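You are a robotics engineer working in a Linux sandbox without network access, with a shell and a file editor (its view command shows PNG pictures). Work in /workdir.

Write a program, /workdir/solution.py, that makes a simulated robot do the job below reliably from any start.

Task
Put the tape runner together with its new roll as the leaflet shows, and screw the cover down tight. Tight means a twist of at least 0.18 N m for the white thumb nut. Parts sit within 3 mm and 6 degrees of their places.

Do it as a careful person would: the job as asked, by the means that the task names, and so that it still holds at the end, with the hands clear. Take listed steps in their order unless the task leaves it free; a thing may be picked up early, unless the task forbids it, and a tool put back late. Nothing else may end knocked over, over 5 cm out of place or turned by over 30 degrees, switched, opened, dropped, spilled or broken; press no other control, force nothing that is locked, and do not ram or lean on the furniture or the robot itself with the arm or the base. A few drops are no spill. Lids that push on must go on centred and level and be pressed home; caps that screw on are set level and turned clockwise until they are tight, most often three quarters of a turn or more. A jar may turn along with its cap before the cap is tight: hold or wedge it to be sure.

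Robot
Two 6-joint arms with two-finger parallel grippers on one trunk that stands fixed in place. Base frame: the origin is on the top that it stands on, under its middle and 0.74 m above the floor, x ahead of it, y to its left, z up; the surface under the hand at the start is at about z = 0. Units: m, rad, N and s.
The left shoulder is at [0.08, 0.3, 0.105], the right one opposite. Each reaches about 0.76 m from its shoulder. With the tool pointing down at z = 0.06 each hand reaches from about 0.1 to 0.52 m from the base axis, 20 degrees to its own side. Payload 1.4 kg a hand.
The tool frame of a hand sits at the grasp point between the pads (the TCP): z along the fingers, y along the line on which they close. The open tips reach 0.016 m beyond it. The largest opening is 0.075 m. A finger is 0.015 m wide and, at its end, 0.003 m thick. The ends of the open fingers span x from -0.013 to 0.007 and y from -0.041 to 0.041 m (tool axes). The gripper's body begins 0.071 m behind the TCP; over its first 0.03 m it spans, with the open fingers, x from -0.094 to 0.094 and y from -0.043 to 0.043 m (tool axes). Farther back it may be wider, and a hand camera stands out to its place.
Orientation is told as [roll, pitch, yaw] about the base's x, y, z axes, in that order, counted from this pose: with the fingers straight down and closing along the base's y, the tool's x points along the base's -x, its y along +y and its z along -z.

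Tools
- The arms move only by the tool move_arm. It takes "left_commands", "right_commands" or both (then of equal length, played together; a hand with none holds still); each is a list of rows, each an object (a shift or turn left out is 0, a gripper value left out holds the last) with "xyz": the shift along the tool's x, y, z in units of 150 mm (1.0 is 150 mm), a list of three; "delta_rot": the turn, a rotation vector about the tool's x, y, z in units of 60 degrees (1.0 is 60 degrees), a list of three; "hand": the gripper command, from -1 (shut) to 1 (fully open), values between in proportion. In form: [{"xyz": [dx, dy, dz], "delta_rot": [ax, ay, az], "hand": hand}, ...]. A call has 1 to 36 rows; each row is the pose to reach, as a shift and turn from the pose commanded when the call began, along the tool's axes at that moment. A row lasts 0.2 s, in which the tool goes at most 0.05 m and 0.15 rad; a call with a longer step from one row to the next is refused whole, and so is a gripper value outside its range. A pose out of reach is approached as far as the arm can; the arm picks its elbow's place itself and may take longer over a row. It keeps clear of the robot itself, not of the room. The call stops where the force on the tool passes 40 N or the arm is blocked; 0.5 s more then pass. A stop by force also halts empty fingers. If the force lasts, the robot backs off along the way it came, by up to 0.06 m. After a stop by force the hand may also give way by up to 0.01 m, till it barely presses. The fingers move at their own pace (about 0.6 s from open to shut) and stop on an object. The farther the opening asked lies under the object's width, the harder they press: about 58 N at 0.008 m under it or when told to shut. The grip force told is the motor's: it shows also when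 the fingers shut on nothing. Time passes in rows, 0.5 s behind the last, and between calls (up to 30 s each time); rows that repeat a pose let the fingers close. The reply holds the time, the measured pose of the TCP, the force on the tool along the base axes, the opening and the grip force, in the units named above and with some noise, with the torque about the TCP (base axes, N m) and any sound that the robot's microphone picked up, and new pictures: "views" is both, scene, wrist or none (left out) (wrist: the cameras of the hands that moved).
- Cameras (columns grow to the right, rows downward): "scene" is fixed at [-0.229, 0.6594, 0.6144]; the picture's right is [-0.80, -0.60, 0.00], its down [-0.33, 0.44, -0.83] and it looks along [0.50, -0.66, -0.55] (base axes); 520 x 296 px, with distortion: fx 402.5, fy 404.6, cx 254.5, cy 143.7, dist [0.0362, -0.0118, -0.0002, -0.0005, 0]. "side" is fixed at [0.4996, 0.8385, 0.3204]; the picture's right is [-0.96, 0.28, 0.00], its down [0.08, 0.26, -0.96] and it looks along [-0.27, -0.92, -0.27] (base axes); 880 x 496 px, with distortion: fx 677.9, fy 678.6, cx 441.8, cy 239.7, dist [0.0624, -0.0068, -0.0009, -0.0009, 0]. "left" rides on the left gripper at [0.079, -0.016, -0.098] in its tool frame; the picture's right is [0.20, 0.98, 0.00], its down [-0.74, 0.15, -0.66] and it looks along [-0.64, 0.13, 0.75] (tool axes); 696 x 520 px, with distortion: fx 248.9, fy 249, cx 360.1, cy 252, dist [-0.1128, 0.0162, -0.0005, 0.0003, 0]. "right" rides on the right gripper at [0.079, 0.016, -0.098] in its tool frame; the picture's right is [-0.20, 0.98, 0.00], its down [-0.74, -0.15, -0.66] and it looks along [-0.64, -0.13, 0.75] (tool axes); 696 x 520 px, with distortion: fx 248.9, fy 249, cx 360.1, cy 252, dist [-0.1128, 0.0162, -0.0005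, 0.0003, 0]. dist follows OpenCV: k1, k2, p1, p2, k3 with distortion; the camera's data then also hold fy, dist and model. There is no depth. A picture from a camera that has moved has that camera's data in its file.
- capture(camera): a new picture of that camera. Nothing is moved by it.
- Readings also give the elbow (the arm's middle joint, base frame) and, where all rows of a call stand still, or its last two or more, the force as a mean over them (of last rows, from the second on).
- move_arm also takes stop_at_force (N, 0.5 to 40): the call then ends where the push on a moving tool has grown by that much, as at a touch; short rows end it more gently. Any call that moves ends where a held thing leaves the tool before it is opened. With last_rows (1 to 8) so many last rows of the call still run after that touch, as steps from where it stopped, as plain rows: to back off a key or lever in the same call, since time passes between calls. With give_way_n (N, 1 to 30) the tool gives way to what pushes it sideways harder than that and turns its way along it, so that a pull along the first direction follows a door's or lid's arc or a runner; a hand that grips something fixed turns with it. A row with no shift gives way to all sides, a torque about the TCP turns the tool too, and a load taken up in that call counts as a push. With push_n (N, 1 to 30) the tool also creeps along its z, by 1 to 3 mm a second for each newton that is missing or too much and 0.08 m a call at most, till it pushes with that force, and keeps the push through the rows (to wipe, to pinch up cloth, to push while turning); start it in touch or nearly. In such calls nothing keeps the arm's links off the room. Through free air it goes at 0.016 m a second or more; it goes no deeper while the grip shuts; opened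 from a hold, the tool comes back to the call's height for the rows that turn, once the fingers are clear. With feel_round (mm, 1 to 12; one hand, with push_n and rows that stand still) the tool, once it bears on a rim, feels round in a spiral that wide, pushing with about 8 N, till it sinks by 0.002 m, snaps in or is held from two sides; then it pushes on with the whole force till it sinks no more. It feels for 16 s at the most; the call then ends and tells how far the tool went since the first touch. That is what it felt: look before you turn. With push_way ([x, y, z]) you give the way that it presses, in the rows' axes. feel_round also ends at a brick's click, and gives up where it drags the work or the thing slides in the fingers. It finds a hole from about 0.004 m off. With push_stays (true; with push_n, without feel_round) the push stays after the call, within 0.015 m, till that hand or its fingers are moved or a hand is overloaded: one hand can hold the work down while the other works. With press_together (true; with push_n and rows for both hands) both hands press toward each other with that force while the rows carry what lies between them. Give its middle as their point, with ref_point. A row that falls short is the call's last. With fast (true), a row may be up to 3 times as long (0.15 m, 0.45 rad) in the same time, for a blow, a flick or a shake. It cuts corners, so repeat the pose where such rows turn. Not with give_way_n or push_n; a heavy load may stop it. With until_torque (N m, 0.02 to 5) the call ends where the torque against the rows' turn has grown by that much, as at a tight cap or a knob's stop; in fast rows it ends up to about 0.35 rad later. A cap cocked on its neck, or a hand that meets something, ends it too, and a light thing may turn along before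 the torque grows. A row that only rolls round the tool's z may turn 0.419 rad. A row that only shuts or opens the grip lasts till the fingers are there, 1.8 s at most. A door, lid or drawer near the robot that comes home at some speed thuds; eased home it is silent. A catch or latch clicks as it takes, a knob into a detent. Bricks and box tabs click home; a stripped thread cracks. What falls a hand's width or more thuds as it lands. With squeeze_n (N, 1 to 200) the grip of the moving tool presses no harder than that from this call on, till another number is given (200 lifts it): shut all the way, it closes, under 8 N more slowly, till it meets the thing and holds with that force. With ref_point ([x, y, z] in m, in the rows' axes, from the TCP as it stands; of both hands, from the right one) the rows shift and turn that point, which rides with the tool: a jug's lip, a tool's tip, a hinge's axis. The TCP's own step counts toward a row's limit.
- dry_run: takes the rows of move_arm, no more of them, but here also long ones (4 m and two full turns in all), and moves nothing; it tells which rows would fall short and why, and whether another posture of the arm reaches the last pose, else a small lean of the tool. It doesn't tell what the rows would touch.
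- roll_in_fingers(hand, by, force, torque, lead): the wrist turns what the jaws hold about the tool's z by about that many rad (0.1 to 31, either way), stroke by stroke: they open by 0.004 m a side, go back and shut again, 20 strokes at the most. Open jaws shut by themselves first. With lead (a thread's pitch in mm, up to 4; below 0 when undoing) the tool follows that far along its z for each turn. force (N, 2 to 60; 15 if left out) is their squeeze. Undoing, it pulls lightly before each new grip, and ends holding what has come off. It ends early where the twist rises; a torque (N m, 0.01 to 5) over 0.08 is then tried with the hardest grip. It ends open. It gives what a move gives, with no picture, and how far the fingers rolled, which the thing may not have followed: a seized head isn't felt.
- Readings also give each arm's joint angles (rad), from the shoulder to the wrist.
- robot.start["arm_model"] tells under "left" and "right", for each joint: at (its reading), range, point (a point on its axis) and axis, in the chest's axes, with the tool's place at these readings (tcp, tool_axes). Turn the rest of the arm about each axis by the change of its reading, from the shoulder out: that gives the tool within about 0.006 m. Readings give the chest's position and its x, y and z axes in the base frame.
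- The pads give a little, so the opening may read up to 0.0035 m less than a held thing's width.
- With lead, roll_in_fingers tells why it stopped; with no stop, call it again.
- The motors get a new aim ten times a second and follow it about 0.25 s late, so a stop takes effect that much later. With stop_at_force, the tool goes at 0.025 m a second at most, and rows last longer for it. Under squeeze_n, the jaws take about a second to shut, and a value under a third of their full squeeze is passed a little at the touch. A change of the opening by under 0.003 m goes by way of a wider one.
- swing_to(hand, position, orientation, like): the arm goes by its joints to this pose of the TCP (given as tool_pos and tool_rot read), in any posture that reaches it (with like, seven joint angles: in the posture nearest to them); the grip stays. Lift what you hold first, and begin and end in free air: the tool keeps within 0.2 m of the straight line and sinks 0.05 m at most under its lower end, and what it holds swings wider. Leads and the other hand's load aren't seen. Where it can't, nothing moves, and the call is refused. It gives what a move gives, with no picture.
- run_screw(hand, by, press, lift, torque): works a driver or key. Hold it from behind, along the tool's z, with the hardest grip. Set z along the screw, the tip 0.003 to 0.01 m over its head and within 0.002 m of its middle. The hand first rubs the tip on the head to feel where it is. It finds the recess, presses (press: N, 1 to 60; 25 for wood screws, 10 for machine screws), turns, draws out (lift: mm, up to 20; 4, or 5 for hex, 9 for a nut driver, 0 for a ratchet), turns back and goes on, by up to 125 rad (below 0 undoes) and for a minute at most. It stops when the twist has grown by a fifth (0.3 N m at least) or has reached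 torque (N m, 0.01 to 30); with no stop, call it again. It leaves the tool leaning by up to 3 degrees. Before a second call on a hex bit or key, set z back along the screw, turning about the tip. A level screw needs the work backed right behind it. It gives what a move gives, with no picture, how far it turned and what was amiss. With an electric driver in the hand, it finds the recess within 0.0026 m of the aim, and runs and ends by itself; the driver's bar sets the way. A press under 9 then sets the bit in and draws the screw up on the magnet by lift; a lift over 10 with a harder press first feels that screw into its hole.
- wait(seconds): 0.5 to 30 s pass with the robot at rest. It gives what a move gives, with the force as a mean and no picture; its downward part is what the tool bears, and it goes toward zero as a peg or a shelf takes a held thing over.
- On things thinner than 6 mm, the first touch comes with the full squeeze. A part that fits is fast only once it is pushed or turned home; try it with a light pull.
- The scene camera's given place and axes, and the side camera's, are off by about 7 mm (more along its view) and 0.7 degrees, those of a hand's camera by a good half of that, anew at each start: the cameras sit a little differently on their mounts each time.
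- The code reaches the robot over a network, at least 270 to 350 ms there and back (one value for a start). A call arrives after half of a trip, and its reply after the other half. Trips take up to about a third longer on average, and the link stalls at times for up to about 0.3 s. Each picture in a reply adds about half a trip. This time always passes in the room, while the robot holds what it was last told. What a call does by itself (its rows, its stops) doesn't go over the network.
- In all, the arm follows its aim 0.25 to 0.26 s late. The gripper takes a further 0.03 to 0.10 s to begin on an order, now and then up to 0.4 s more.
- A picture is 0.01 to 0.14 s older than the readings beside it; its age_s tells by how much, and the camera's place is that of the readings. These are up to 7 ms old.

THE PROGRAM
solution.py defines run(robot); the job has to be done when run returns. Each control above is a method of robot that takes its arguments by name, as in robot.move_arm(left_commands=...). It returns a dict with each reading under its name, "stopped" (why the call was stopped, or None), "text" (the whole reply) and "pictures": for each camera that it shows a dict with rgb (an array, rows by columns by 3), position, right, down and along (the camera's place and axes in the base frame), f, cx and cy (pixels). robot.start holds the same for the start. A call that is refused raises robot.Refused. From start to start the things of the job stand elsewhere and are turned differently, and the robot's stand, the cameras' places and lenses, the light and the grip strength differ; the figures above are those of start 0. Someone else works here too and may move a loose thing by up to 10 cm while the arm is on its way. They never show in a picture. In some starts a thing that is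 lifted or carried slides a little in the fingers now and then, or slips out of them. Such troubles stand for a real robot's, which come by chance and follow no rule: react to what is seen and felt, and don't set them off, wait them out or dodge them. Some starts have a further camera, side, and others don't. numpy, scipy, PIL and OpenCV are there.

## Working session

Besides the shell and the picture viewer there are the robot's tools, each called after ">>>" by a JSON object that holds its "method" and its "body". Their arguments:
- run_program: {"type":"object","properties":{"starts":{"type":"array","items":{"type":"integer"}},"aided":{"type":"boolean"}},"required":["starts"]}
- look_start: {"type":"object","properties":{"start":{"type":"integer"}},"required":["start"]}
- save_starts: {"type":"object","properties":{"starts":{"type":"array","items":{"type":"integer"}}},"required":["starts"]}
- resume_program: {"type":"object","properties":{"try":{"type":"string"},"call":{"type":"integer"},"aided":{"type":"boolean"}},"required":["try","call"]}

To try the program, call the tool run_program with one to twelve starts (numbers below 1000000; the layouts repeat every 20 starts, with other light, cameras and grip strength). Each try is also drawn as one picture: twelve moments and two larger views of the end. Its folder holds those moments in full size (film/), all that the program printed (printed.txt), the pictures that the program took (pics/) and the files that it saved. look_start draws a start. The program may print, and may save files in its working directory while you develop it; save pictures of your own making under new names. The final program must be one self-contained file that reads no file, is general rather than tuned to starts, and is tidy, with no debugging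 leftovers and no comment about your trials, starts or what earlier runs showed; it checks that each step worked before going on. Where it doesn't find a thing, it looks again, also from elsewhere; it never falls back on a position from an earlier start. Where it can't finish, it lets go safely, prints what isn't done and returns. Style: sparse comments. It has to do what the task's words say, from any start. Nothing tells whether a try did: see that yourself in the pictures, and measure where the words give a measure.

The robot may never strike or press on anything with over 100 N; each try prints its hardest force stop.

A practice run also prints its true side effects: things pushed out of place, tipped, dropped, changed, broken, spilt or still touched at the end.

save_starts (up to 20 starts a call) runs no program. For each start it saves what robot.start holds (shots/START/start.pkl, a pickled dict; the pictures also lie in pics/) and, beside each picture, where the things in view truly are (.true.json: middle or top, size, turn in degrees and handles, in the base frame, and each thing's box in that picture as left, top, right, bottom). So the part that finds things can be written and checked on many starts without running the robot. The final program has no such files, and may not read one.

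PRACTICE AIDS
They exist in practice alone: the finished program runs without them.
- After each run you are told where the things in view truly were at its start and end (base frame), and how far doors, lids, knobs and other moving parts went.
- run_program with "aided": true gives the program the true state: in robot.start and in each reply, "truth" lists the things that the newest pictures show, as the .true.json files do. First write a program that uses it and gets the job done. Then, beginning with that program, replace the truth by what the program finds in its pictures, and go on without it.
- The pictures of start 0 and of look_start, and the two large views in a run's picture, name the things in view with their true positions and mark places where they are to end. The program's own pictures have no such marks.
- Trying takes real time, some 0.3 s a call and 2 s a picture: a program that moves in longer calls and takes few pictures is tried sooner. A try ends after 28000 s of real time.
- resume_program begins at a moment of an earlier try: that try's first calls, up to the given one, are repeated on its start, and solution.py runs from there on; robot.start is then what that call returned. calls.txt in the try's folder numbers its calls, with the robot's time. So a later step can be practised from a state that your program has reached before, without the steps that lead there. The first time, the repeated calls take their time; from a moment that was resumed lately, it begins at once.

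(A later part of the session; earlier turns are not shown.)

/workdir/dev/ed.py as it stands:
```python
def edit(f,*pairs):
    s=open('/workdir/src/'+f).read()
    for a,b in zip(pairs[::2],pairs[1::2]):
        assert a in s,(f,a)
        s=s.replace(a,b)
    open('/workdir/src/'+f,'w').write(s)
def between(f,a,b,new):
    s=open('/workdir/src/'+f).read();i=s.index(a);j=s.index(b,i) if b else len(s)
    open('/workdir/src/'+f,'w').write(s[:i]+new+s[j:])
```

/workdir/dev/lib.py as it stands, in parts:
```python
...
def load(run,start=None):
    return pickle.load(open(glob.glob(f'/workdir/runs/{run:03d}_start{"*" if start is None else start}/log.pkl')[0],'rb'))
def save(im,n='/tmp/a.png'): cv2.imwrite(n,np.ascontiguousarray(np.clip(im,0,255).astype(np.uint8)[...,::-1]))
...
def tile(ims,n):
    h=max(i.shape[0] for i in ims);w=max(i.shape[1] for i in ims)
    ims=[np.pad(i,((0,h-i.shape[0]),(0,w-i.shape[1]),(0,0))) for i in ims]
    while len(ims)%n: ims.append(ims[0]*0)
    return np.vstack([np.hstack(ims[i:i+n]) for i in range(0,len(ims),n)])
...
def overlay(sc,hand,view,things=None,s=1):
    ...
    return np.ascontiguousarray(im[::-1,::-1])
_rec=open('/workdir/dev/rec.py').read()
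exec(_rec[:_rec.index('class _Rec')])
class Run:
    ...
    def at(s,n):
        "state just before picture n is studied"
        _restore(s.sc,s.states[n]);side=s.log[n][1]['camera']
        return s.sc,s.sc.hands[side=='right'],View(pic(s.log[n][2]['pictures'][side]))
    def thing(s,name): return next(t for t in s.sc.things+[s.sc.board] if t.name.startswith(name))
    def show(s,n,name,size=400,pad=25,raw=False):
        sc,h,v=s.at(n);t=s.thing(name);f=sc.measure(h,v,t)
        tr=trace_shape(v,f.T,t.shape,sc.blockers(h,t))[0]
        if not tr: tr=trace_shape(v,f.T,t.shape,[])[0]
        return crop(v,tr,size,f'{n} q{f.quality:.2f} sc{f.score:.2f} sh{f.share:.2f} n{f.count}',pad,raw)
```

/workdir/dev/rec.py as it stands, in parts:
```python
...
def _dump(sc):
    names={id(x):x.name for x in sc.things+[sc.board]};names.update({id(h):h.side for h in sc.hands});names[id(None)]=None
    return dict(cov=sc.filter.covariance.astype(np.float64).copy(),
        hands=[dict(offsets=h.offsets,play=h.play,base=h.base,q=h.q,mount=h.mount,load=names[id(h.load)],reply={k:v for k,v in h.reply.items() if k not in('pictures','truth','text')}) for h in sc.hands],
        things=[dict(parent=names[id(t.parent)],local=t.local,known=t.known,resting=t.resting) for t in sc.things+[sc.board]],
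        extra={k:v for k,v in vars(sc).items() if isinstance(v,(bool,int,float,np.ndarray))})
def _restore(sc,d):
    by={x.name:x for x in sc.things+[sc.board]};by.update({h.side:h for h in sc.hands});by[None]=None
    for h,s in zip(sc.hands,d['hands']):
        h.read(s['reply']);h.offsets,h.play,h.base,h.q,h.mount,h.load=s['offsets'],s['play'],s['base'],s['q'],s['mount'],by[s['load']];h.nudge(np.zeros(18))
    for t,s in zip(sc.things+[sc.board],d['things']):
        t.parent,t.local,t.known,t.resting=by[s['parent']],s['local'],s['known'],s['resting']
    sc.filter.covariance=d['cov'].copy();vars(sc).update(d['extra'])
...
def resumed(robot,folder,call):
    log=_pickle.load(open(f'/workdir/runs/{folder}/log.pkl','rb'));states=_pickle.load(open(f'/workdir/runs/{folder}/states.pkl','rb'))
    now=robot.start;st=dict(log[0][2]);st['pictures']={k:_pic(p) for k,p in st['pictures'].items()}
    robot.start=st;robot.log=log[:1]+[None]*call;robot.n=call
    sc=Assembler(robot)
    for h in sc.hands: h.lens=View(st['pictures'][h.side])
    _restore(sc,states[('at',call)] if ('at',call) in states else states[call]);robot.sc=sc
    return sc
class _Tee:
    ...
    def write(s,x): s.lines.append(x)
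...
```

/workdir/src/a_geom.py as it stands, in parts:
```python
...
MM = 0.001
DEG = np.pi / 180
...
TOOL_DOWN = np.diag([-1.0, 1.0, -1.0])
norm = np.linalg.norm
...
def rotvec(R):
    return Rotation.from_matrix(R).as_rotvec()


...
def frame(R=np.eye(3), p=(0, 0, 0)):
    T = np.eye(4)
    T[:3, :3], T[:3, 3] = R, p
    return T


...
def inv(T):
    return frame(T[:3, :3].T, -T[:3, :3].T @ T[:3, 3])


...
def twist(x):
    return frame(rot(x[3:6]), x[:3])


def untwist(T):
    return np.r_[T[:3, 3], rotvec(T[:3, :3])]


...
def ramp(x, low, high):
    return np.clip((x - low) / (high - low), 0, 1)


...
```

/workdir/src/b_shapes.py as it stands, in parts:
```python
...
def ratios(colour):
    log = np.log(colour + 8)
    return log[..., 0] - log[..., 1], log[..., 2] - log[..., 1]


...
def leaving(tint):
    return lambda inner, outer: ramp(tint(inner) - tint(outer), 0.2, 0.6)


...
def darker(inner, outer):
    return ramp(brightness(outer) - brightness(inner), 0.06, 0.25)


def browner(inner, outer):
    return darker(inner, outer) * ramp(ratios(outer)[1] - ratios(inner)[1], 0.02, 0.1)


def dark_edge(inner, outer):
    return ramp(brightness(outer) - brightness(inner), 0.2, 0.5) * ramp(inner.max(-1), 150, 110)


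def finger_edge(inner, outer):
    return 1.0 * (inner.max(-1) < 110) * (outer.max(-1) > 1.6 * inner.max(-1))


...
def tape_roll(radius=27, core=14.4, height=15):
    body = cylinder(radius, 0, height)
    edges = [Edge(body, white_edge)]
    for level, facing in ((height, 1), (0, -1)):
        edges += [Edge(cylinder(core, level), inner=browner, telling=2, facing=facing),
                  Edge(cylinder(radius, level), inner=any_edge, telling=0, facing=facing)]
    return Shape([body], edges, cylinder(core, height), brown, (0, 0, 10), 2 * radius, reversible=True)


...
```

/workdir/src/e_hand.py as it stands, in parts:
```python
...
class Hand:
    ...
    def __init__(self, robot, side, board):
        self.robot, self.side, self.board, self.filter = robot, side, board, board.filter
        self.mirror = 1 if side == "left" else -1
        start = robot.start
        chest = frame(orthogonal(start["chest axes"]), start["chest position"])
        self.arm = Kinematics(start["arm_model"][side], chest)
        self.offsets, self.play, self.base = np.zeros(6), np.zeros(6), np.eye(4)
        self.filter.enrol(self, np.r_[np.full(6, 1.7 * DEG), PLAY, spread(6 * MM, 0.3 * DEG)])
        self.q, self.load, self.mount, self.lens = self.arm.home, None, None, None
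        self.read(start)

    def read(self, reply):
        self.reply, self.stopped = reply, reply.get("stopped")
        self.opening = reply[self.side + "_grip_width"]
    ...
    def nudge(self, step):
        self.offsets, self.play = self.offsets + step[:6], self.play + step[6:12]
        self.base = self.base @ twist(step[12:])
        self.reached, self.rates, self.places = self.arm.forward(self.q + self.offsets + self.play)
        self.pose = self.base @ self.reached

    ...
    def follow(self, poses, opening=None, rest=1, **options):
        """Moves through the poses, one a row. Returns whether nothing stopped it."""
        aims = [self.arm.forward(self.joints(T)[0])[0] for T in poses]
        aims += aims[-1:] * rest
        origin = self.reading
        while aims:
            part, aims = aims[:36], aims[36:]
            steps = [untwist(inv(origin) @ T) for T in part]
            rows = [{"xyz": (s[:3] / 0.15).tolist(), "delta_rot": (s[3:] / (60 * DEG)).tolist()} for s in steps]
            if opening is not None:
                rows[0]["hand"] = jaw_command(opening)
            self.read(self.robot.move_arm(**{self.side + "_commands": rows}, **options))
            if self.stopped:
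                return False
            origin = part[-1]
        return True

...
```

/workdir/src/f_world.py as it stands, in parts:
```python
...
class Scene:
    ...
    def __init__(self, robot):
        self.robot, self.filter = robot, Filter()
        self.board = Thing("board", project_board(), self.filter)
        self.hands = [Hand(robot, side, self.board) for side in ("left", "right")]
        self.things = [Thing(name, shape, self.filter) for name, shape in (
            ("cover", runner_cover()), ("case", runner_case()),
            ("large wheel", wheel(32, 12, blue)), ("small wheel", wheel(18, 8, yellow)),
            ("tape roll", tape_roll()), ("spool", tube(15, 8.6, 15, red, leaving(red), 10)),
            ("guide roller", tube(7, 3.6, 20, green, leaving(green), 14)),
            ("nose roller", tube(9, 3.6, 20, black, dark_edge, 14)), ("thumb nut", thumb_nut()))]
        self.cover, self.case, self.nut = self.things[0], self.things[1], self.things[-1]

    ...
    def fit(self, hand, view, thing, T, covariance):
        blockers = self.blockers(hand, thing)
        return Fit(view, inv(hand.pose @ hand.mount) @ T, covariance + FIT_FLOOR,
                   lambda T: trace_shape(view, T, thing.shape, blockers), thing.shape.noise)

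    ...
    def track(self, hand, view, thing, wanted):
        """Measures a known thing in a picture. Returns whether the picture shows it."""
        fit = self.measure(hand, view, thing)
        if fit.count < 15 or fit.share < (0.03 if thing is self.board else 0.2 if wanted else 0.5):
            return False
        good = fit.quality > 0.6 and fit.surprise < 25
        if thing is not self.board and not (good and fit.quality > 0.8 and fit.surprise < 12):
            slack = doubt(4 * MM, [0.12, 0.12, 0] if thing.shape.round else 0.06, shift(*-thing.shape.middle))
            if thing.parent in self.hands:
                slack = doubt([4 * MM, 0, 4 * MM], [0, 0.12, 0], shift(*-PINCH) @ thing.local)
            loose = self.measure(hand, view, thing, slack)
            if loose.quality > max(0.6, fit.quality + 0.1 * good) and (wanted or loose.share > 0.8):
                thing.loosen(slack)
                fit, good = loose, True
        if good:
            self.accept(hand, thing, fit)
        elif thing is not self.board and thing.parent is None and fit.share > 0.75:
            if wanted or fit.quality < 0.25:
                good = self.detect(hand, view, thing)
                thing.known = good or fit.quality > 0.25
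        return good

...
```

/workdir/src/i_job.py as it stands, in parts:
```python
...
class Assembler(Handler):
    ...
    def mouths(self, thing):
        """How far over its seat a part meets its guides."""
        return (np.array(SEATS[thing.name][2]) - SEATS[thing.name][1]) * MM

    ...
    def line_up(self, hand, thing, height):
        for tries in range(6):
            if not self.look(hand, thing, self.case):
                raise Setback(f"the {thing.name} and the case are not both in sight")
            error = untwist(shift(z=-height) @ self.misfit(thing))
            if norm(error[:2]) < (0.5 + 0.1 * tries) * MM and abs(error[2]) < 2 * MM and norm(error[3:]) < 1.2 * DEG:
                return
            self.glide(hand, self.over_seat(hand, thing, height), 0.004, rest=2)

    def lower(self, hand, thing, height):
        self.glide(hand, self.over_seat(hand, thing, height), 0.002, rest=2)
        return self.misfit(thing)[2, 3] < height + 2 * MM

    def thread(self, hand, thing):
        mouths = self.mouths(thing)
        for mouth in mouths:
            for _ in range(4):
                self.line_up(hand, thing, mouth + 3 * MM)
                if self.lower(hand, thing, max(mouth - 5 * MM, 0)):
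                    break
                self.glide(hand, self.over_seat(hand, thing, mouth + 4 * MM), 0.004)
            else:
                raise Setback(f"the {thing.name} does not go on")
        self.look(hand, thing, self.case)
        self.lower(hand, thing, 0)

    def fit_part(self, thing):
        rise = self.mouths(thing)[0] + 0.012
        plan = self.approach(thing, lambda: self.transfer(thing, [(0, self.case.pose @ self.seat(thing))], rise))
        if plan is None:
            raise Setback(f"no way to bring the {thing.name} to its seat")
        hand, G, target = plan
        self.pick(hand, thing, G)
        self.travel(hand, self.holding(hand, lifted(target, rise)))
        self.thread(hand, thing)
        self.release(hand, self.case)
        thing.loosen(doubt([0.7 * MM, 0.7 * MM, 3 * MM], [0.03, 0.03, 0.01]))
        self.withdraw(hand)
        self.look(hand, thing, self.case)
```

View /tmp/a.png

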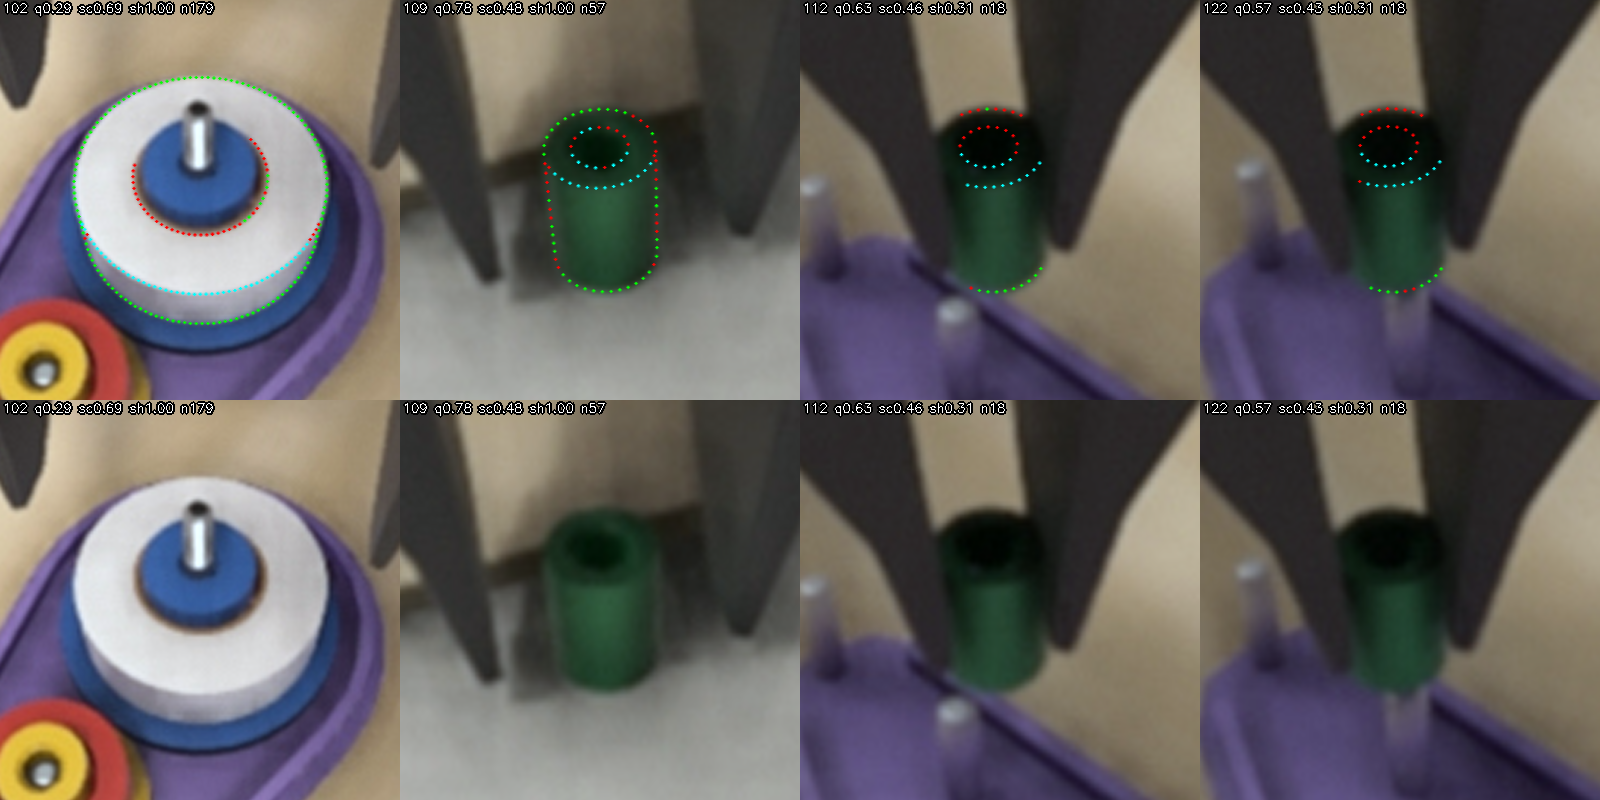

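```bash
cd /workdir/dev; python - <<'E'
from lib import *
np.set_printoptions(precision=1,suppress=True,linewidth=200)
l=load(9)+load(10)[51:]
def rd(rep,s): return frame(Rotation.from_euler('xyz',rep[s+'_tool_rot']).as_matrix()@TOOL_DOWN,rep[s+'_tool_pos'])
C={s:rd(l[0][2],s) for s in ('left','right')};out={'left':[],'right':[]}
for n,(c,kw,rep) in enumerate(l):
    if c=='move_arm':
        s=list(kw)[0].split('_')[0];row=kw[s+'_commands'][-1];T=rd(rep,s)
        if 'xyz' in row: C[s]=C[s]@twist(np.r_[np.array(row['xyz'])*.15,np.array(row['delta_rot'])*60*DEG])
        out[s].append(f"{n} {(C[s][:3,3]-T[:3,3])*1000} {rotvec(C[s][:3,:3]@T[:3,:3].T)/DEG} F{np.array(rep[s+'_wrist_force'])}")
for s in out: print(s);print('\n'.join(out[s]))
E
```

```text
left
1 [0.5 0.  0.5] [-0.  -0.4 -0.3] F[ 0.7 -1.4  1. ]
3 [ 0.8 -0.8  0.1] [-0.3  0.2  0.3] F[-0.3  0.3 -0.3]
9 [ 1.4 -0.8  0.6] [ 0.2 -0.1 -0.5] F[-3.4 -0.3 -0.2]
11 [-0.2  0.3  0.6] [ 0.2 -0.  -0.3] F[ 1.7 -0.4  0.2]
13 [ 1.   0.  -0.1] [ 0.1 -0.1 -0.1] F[-2.3  0.1 -0.9]
15 [ 0.5 -0.1 -0.8] [-0.  -0.2  0.2] F[-0.4  0.3  0.3]
16 [ 0.7  0.1 -0.9] [-0.  -0.2  0.2] F[ 1.4 -0.5  1.1]
17 [ 0.8 -1.1  0.2] [-0.1 -0.2  0.3] F[ 0.5 -1.   0.3]
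19 [ 0.9 -0.5 -0.9] [-0.1  0.2  0.3] F[ 0.1 -0.1  1.5]
21 [ 0.5 -0.8  0. ] [-0.2  0.3  0.1] F[-0.9  0.2  0.8]
23 [ 0.  -0.3 -0.9] [-0.2  0.3  0.1] F[-0.1  0.1  0.6]
25 [-0.5 -0.4 -1.6] [-0.   0.4 -0. ] F[ 0.1 -0.7  3.2]
26 [-0.1 -0.7 -0.9] [ 0.1  0.3 -0.1] F[ 0.   0.1 -0.1]
27 [0.3 0.5 1. ] [-0.   0.2  0.1] F[ 0.2  0.7 -0.3]
29 [-0.3  0.6 -0.1] [0.3 0.  0.4] F[-3.4  1.9 -0.5]
31 [-0.9  0.1 -0.7] [ 0.   0.2 -0.4] F[2.2 0.4 1.4]
52 [-0.2 -0.2 -0. ] [0.  0.  0.2] F[-3.3 -0.4 -0.8]
54 [-1.1 -0.4 -0.5] [-0.1 -0.1  0.3] F[ 0.2 -0.8  1.3]
56 [ 0.1 -0.9 -0.5] [-0.1 -0.1  0.1] F[-0.5  0.6  0.2]
58 [ 0.3 -0.5 -0.4] [ 0.1 -0.2  0.2] F[ 1.4 -0.4  2.1]
59 [1.2 1.  0.3] [ 0.  -0.1 -0.3] F[ 1.6 -2.4  0.5]
61 [0.5 0.9 0.5] [-0.2 -0.  -0.2] F[ 1.8 -1.9  0.5]
63 [0.6 0.6 0.8] [-0.2 -0.  -0.1] F[ 0.5 -2.2  0.5]
65 [ 0.2 -0.8 -0.6] [-0.   0.1 -0.2] F[ 0.  -0.6  0.3]
67 [ 0.3 -0.2 -0.8] [-0.2  0.2  0.1] F[ 0.9 -0.1  0.5]
68 [ 0.3  0.  -0.3] [-0.2  0.   0.1] F[-1.   2.2 -0.2]
69 [-0.2  0.4  2.3] [-0.2  0.   0.1] F[ 0.3 -0.5 -1. ]
71 [0.1 0.7 1.3] [-0.2 -0.1 -0.1] F[ 1.4 -0.6  1.4]
73 [-0.2 -0.   0.8] [ 0.  -0.2 -0.1] F[-0.2 -0.4  1.1]
75 [0.7 0.7 0.7] [ 0.1 -0.2  0. ] F[-0.2  0.6  0.7]
77 [0.8 0.9 0.9] [-0.  -0.2  0.1] F[-0.9 -0.2  0. ]
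78 [ 2.3  1.2 -0.5] [ 0.4 -0.1  0.5] F[0.  0.  0.4]
80 [ 1.5  1.  -0.6] [0.1 0.1 0.1] F[-0.2  0.5  0.8]
82 [ 0.6  0.  -0.4] [-0.  -0.1 -0.1] F[ 1.  -0.5  0. ]
84 [ 0.2 -0.6  1.6] [ 0.  -0.1  0. ] F[ 2.5 -2.3 -0.4]
86 [-0.5 -1.   2.4] [ 0.1 -0.1  0.1] F[ 0.   0.2 -0.8]
88 [-1.4 -0.8  1.4] [ 0.2 -0.1  0.2] F[-0.2 -0.6 -1.6]
90 [-0.7 -0.7  1.2] [ 0.2 -0.1  0.2] F[ 1.5 -1.8  0.1]
92 [-0.8 -0.9 -0.9] [0.2 0.  0.1] F[ 0.8 -1.3  1.2]
93 [-0.7  0.5  0.9] [0.3 0.2 0.2] F[ 0.3  2.1 -1.4]
95 [-0.2  0.6  1. ] [0.2 0.1 0.2] F[-0.9  1.4 -1.3]
97 [ 0.1  0.3 -0.1] [0.  0.1 0.2] F[-0.2  0.9  0.8]
99 [-0.4  0.3 -1.2] [-0.2  0.1  0.1] F[-0.6 -0.4  2.4]
100 [-0.2 -0.  -1.1] [-0.2  0.   0.1] F[-0.9 -0.4  1.1]
101 [0.6 0.  1.8] [-0.3 -0.   0.2] F[-0.5  0.3 -0.5]
103 [-0.3 -0.8  0.4] [-0.4  0.3  0.4] F[ 1.  -0.6  0.6]
right
5 [ 1.8  0.4 -0.6] [ 0.1 -0.5  0.5] F[1.6 0.7 1.5]
7 [-1.8  0.4 -0.3] [ 0.1  0.3 -0.6] F[ 1.6 -0.4  1.2]
32 [0.9 1.  1. ] [ 0.1  0.1 -0. ] F[-2.  -2.8 -0.8]
34 [-0.9  0.6 -0.9] [-0.   0.1  0.2] F[-1.3 -0.9  0.3]
36 [ 0.1  0.4 -0.2] [ 0.1 -0.2  0. ] F[-0.7 -1.1 -0.6]
38 [-0.3  0.3  0.2] [ 0.2 -0.1  0.1] F[-0.4 -1.1 -0.1]
39 [0.9 0.6 1.6] [ 0.4 -0.3  0.3] F[ 0.6 -0.5 -0.5]
41 [ 0.7  0.7 -0.3] [ 0.2 -0.2  0.1] F[-0.3  0.1 -0.7]
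43 [ 0.7  0.2 -1.1] [-0.1 -0.2  0.2] F[-0.2  0.1  0.6]
45 [ 0.8 -0.2 -0.4] [-0.  -0.1  0.1] F[ 0.9  0.4 -0.3]
47 [ 0.5  0.2 -1.8] [ 0.2 -0.   0.2] F[-0.5  1.1  2.6]
48 [ 0.6 -0.1 -1.5] [ 0.1 -0.1  0.2] F[-0.9 -2.  -0.5]
49 [-0.4 -1.3  1.5] [ 0.1 -0.1  0.2] F[-0.2  0.5 -1.3]
51 [-1.8 -0.8  0.3] [ 0.1  0.3 -0.1] F[ 1.3 -0.3  1.2]
104 [-0.1 -0.7 -0.3] [-0.2 -0.4 -0.1] F[0.4 0.1 1.7]
106 [-0.4 -0.8 -0.6] [-0.2 -0.1  0.2] F[0.1 0.5 0.5]
108 [ 0.2 -0.6 -0.6] [-0.2 -0.3  0.2] F[-0.4  0.5  0.9]
110 [-0.1 -0.9  0.4] [-0.1 -0.3  0.2] F[-1.1 -0.1  0.8]
111 [-0.9  1.  -0.9] [ 0.  -0.1  0.2] F[0.3 0.6 0.4]
113 [-2.   1.   0.5] [ 0.5  0.1 -0.2] F[0.8 2.2 1.6]
115 [-1.8  0.5  1.8] [ 0.4 -0.1  0. ] F[ 0.4  0.8 -0.5]
117 [-0.7  0.3  1.5] [ 0.2 -0.2 -0. ] F[2.  3.  0.5]
119 [-0.7  0.9  1.5] [ 0.  -0.3  0.1] F[1.7 1.8 0.6]
121 [-1.6 -1.1 -0.6] [-0.4 -0.1  0.3] F[-1.5 -3.2 -0.8]
```

```bash
cd /workdir; python - <<'E'
import sys; sys.path.insert(0,'/workdir/dev')
from ed import *
edit('e_hand.py','''        self.read(start)

''','''        self.read(start)
        self.aim = self.reading

''','''        origin = self.reading
        while aims:''','''        self.aim = self.aim @ twist(0.25 * untwist(inv(self.aim) @ self.reading))
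        while aims:''','inv(origin) @ T','inv(self.aim) @ T','''            if self.stopped:
                return False
            origin = part[-1]
''','''            self.aim = self.reading if self.stopped else part[-1]
            if self.stopped:
                return False
''')
edit('b_shapes.py','''def browner(inner, outer):
    return darker(inner, outer) * ramp(ratios(outer)[1] - ratios(inner)[1], 0.02, 0.1)
''','''def core_edge(inner, outer):
    return darker(inner, outer) * ramp(np.abs(ratios(outer) - np.array(ratios(inner))).max(0), 0.02, 0.1)
''','inner=browner','inner=core_edge','''def finger_edge''','''def green_edge(inner, outer):
    return np.maximum(leaving(green)(inner, outer), dark_edge(inner, outer) * (inner[..., 1] > inner[..., 0] - 6))


def finger_edge''')
edit('f_world.py','green, leaving(green), 14','green, green_edge, 14',
 'good = fit.quality > 0.6 and fit.surprise < 25','good = fit.quality > (0.45 if thing.parent in self.hands else 0.6) and fit.surprise < 25')
edit('i_job.py','(0.5 + 0.1 * tries) * MM and abs(error[2]) < 2 * MM and norm(error[3:]) < 1.2 * DEG','(0.8 + 0.15 * tries) * MM and error[2] < 4 * MM and norm(error[3:]) < 1.5 * DEG',
 'for tries in range(6)','for tries in range(4)','< height + 2 * MM','< height + 3 * MM','mouth - 5 * MM','mouth - 7 * MM',
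 'rise = self.mouths(thing)[0] + 0.012','rise = self.mouths(thing)[0] + 0.009')
s=open('/workdir/dev/rec.py').read()
s=s.replace("mount=h.mount,load","aim=h.aim,mount=h.mount,load").replace("h.nudge(np.zeros(18))","h.nudge(np.zeros(18));h.aim=s.get('aim',h.reading)")
open('/workdir/dev/rec.py','w').write(s)
E
cat > dev/x6.py <<'E'
def run(robot):
    sc=resumed(robot,'010_start0',102)
    for p in sc.parts[4:7]: sc.fit_part(p)
E
dev/build.sh dev dev/x6.py
```

```text
1717 solution.py
```

>>> {"method": "resume_program", "body": {"try": "010_start0", "call": 102, "aided": true}}

```text
start 0: the program ran to its end; ended at 273 s after 52 calls; force stops 0; side effects: runner cover is still touched; picture: runs/011_start0/film.png
truly, at the start (base frame, m): tape runner case middle [0.28, 0.048, 0.033], turned -90.0 degrees; large drive wheel middle [0.424, 0.046, 0.021], turned -133.0 degrees; small drive wheel middle [0.459, 0.333, 0.021], turned -79.0 degrees; new tape roll middle [0.21, 0.296, 0.016], turned 146.0 degrees; red winding spool middle [0.384, 0.203, 0.016], turned -56.0 degrees; black nose roller middle [0.195, -0.03, 0.018], turned 76.0 degrees; green guide roller middle [0.16, -0.185, 0.01], turned -94.0 degrees; tape runner cover middle [0.366, -0.196, 0.031], turned -122.0 degrees; white thumb nut middle [0.229, -0.09, 0.015], turned 99.0 degrees; runner project board middle [0.32, 0.04, 0.004], turned -90.0 degrees; leaflet middle [0.586, 0.045, 0.133], turned -90.0 degrees
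truly, at the end (base frame, m): tape runner case middle [0.28, 0.049, 0.033], turned -90.0 degrees; large drive wheel middle [0.28, 0.005, 0.026], turned -119.0 degrees; small drive wheel middle [0.28, 0.056, 0.026], turned -64.0 degrees; new tape roll middle [0.28, 0.004, 0.026], turned 130.0 degrees; red winding spool middle [0.28, 0.056, 0.026], turned -102.0 degrees; black nose roller middle [0.28, 0.13, 0.023], turned 76.0 degrees; green guide roller middle [0.285, 0.095, 0.023], turned -20.0 degrees; tape runner cover middle [0.278, 0.05, 0.067], turned -89.0 degrees; white thumb nut middle [0.229, -0.09, 0.015], turned 99.0 degrees; runner project board middle [0.32, 0.04, 0.004], turned -90.0 degrees; leaflet middle [0.586, 0.045, 0.133], turned -90.0 degrees
Traceback (most recent call last):
<run_path>.Setback: the cover and the case are not both in sight
calls 154 pics 19 cpu 8
```

```bash
cd /workdir; cat runs/011_*/trace.txt | grep -v 'see case True q0.[89]' | cut -c1-170
```

```text
#102 fit_part guide roller
#102 approach guide roller .
   plan guide roller cost1.2 right pitch -8->-8 yaw -8->67 to [284.  94.  14.] 0.7s
   103 mv l n18 at [200. 341. 139.] short [-0.1 -0.7  0.5] [ 0.3 -0.1  0.2] F[0.9 0.5 1.1] w63.8  
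   104 mv r n10 at [ 146. -185.   64.] short [ 2.3 -0.4 -1.4] [-0.4 -0.7  0.1] F[ 0.3 -0.5  0.6] w30.0  
   105 see guide roller True q0.78 sc0.56 sh1.00 su3 d[-0.4 -0.3 -0.5] [ 0.1 -0.  -0.1] tilt0.0r 
#105 pick right guide roller [-4.  1. 24.]
   106 mv r n2 at [ 151. -186.   43.] short [ 0.4 -0.3 -1.7] [-0.2 -0.5  0.4] F[ 0.1 -0.2  0.2] w30.0  
   107 see guide roller True q0.79 sc0.55 sh1.00 su7 d[ 0.7 -1.2  0.1] [0.1 0.  0.2] tilt0.1r 
   108 mv r n2 at [ 153. -187.   24.] short [ 0.9  0.4 -0.3] [0.2 0.  0.1] F[0.9 0.7 0.4] w30.0  
   109 see guide roller True q0.70 sc0.45 sh1.00 su1 d[ 0.1 -0.2 -0.3] [ 0.  0. -0.] tilt0.1r 
   110 mv r n1 at [ 152. -187.   23.] short [1.7 0.1 0.1] [ 0.2 -0.2 -0. ] F[-0.8 -0.9 -0.3] w30.0  
   111 mv r n1 at [ 153. -186.   23.] short [ 0.6 -0.1 -0.2] [-0.   0.   0.2] F[0.5 1.6 0.2] w30.0  
   112 grip (0,) -> 13.0 F[-1.7 -0.3 -0.1] 
#112 hold right guide roller
   113 mv r n20 at [282.  89.  68.] short [ 0.1  1.1 -1.1] [0.1 0.5 0.6] F[ 1.3  1.6 -0.2] w13.0  misfit [-1.4 -0.3 31.3] [-0.5  0.1  0. ]
#113 line_up right guide roller 0.0242
   114 see guide roller True q0.95 sc0.52 sh0.33 su1 d[-0.3 -0.1 -0.3] [ 0.   0.3 -0. ] tilt0.7 misfit [-2.1 -3.6 30.3] [-0.6  0.5  0. ]
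   115 mv r n2 at [280.  88.  61.] short [1.1 1.9 0.4] [ 0.4  0.3 -0.2] F[2.3 3.7 0.3] w13.0  misfit [-2.   1.  23.7] [-0.3  0.4  0. ]
   116 see guide roller True q0.98 sc0.49 sh0.33 su0 d[ 0. -0. -0.] [0.  0.1 0. ] tilt0.6 misfit [-2.1  0.3 23.1] [-0.3  0.6  0. ]
   117 mv r n1 at [282.  90.  62.] short [-0.2  0.1 -0.8] [0.  0.1 0. ] F[-0.6 -0.3  0.2] w13.0  misfit [-0.1 -0.2 25. ] [-0.1  0.   0. ]
   118 see guide roller True q0.97 sc0.53 sh0.33 su0 d[ 0. -0. -0.] [0. 0. 0.] tilt0.2 misfit [ 0.  -0.  25.2] [-0.2  0.1  0. ]
   119 mv r n6 at [282.  90.  53.] short [-0.8  0.2 -1.6] [0.2 0.2 0.1] F[-1.3 -0.6  0.4] w13.0  misfit [-0.3 -0.8 15.8] [-0.2  0.2  0. ]
   120 see guide roller True q0.94 sc0.47 sh0.33 su0 d[ 0. -0. -0.] [ 0.  0. -0.] tilt0.2 misfit [ 0.5 -0.3 16.1] [-0.2  0.2  0. ]
   121 mv r n9 at [282.  90.  37.] short [-0.3 -0.3 -0.1] [0.1 0.2 0. ] F[1.3 2.6 0.6] w13.0  misfit [ 0.3 -0.4  0.1] [-0.2  0.1  0. ]
#121 release right case
   122 grip (0.024,) -> 24.1 F[0.  2.1 0.9] 
   123 mv r n4 at [279.  85.  76.] short [-0.7 -0.3 -0.1] [-0.2  0.1  0.1] F[-0.7 -0.7 -0.9] w24.1  
   124 see guide roller True q0.79 sc0.50 sh1.00 su1 d[0.7 0.4 1.1] [ 0.3 -0.7 -0.1] tilt0.7 misfit [-0.   0.3 -1. ] [-0.7 -0.4  0. ]
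#124 fit_part nose roller
#124 approach nose roller .
   plan nose roller cost0.7 left pitch 0->0 yaw -65->-65 to [278. 129.  14.] 1.0s
   125 mv r n24 at [ 202. -340.  139.] short [-1.5 -0.4  0.7] [-0.5  0.3 -0.4] F[ 2.3 -0.1  2.1] w24.1  
   126 mv l n20 at [190. -29.  73.] short [-0.4  0.6 -1.6] [ 0.3 -0.1 -0.1] F[-1.2  2.4 -0.1] w33.4  
   127 see nose roller True q0.99 sc0.66 sh1.00 su21 d[-1.6  1.4  0.1] [ 0.1 -0.  -0.1] tilt0.0r 
#127 pick left nose roller [-1.  2. 24.]
   128 mv l n3 at [192. -30.  52.] short [-0.9  0.9 -2.1] [ 0.4  0.  -0.1] F[ 0.5 -1.2  0.9] w33.4  
   129 see nose roller True q1.00 sc0.66 sh1.00 su6 d[-0.3  0.4  0.1] [ 0. -0. -0.] tilt0.0r 
   130 mv l n2 at [192. -31.  34.] short [-0.1  1.8 -2.1] [ 0.3  0.  -0.1] F[-0.3 -0.3  1.7] w33.4  
   131 see nose roller True q1.00 sc0.66 sh1.00 su3 d[-0.2  0.2  0. ] [ 0. -0. -0.] tilt0.0r 
   132 mv l n1 at [192. -30.  33.] short [-0.4  0.7 -1. ] [ 0.2  0.  -0.2] F[-0.5 -0.8  1.2] w33.4  
   133 mv l n1 at [192. -29.  32.] short [-0.   0.4 -0.8] [ 0.1 -0.  -0.3] F[ 0.4 -1.   0.3] w33.4  
   134 grip (0,) -> 16.5 F[ 0.2 -0.8  2. ] 
#134 hold left nose roller
   135 mv l n15 at [277. 131.  70.] short [ 0.3  0.6 -1.7] [-0.2  0.1 -0.5] F[-0.7  0.6  0.7] w16.5  misfit [-0.3  0.3 32. ] [-0.1 -0.2  0. ]
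#135 line_up left nose roller 0.0242
   136 see case True q1.00 sc0.81 sh0.57 su0 d[-0.1  0.   0. ] [-0. -0. -0.] tilt0.1r 
   136 see nose roller True q0.99 sc0.63 sh0.44 su0 d[-0.4  0.   0.1] [ 0.  -0.2  0.2] tilt0.2 misfit [-0.5  0.2 32.2] [-0.2  0.   0. ]
   137 mv l n3 at [278. 131.  63.] short [-0.4  0.4 -0.3] [ 0.   0.2 -0.1] F[-0.7 -0.4  0.5] w16.5  misfit [-0.4 -0.5 24.5] [-0.2  0.   0. ]
   138 see nose roller True q1.00 sc0.67 sh0.44 su0 d[-0.   0.   0.1] [-0. -0. -0.] tilt0.2 misfit [-0.6 -0.1 24.9] [-0.3  0.   0. ]
   139 mv l n6 at [278. 131.  52.] short [-0.5  0.7  0.9] [ 0.   0.2 -0. ] F[0.  0.2 0.1] w16.5  misfit [-0.7 -0.7 13.3] [-0.2  0.   0. ]
   140 see nose roller True q0.99 sc0.61 sh0.44 su0 d[-0.  0.  0.] [-0.   0.   0.1] tilt0.3 misfit [-0.8 -0.7 13.4] [-0.3  0.   0. ]
   141 mv l n7 at [277. 132.  39.] short [-0.1  0.2 -0.2] [ 0.   0.3 -0.1] F[ 0.6 -0.2  1.8] w16.5  misfit [-0.2 -0.2  0.3] [-0.3  0.   0. ]
#141 release left case
   142 grip (0.028000000000000004,) -> 27.5 F[-0.4 -0.8 -0.5] 
   143 mv l n4 at [278. 133.  77.] short [-0.4 -0.7  1.8] [-0.  -0.2 -0.1] F[-0.7  0.4 -0.9] w27.5  
   144 see nose roller True q0.98 sc0.61 sh1.00 su1 d[ 0.5 -0.   1.2] [ 0.4 -0.7  0.1] tilt0.9 misfit [ 0.3  0.  -1. ] [-0.2  0.8  0. ]
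#144 fit_part cover
#144 approach cover .
   plan cover cost1.4 right pitch -8->-8 yaw 58->90 to [278.   4.  12.] 0.0s
   145 mv l n12 at [202. 340. 140.] short [-2.3 -0.5 -0. ] [0.  0.3 0.6] F[2.1 0.1 1.3] w27.5  
   146 mv r n11 at [ 371. -187.  100.] short [-0.7 -0.7 -0.3] [-0.  -0.2  0.4] F[-2.7 -1.  -0.5] w30.4  
   147 see cover True q0.99 sc0.69 sh0.75 su2 d[-0.2  0.4 -0.1] [0.1 0.1 0.1] tilt0.0r 
#147 pick right cover [61.  0. 52.]
   148 mv r n2 at [ 372. -184.   78.] short [-0.3 -0.7 -0.7] [-0.3 -0.   0.1] F[ 0.1 -0.8  0.8] w30.4  
   149 see cover True q0.98 sc0.68 sh0.67 su2 d[-0.3  0.2  0.1] [ 0.  0. -0.] tilt0.1r 
   150 mv r n2 at [ 372. -182.   60.] short [ 1.1 -0.7 -0. ] [-0.3  0.  -0.4] F[0.2 0.  1. ] w30.4  
   151 see cover True q0.98 sc0.66 sh0.61 su0 d[-0.2 -0.   0. ] [ 0.  0. -0.] tilt0.1r 
   152 grip (0,) -> 13.0 F[ 1.6 -0.6  1.8] 
#152 hold right cover
   153 mv r n21 at [277.  65.  96.] short [ 1.6 -0.5  2.9] [ 0.  -0.3 -0.3] F[1.4 3.6 1.1] w13.0  misfit [ 0.6  1.8 32.5] [0.3 0.  0.3]
#153 line_up right cover 0.0293
   154 see cover True q0.97 sc0.71 sh0.61 su0 d[ 0.2 -0.2 -0.6] [ 0.1  0.3 -0.1] tilt0.5 misfit [ 0.1  1.5 33. ] [0.2 0.4 0.4]
   154 see case False q0.00 sc0.00 sh0.00 su0 d[0. 0. 0.] [0. 0. 0.] tilt0.1r 
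Traceback (most recent call last):
  File "solution.py", line 1712, in run
    try: _run(rec)
         ~~~~^^^^^
  File "solution.py", line 1609, in run
    for p in sc.parts[4:7]: sc.fit_part(p)
                            ~~~~~~~~~~~^^^
  File "solution.py", line 1659, in g
    print(f'#{REC.n} {name}',*map(_fmt,a));return f(self,*a,**k)
                                                  ~^^^^^^^^^^^^^
  File "solution.py", line 1602, in fit_part
    self.thread(hand, thing)
    ~~~~~~~~~~~^^^^^^^^^^^^^
  File "solution.py", line 1585, in thread
    self.line_up(hand, thing, mouth + 3 * MM)
    ~~~~~~~~~~~~^^^^^^^^^^^^^^^^^^^^^^^^^^^^^
  File "solution.py", line 1659, in g
    print(f'#{REC.n} {name}',*map(_fmt,a));return f(self,*a,**k)
                                                  ~^^^^^^^^^^^^^
  File "solution.py", line 1571, in line_up
    raise Setback(f"the {thing.name} and the case are not both in sight")
<run_path>.Setback: the cover and the case are not both in sight
```

```bash
cd /workdir/dev; python - <<'E'
from lib import *
r=Run(11);sc,h,v=r.at(154)
save(tile([overlay(sc,h,v,s=1.5),r.show(154,'cover',780,20,raw=True)],2))
E
```

```text
(no output)
```

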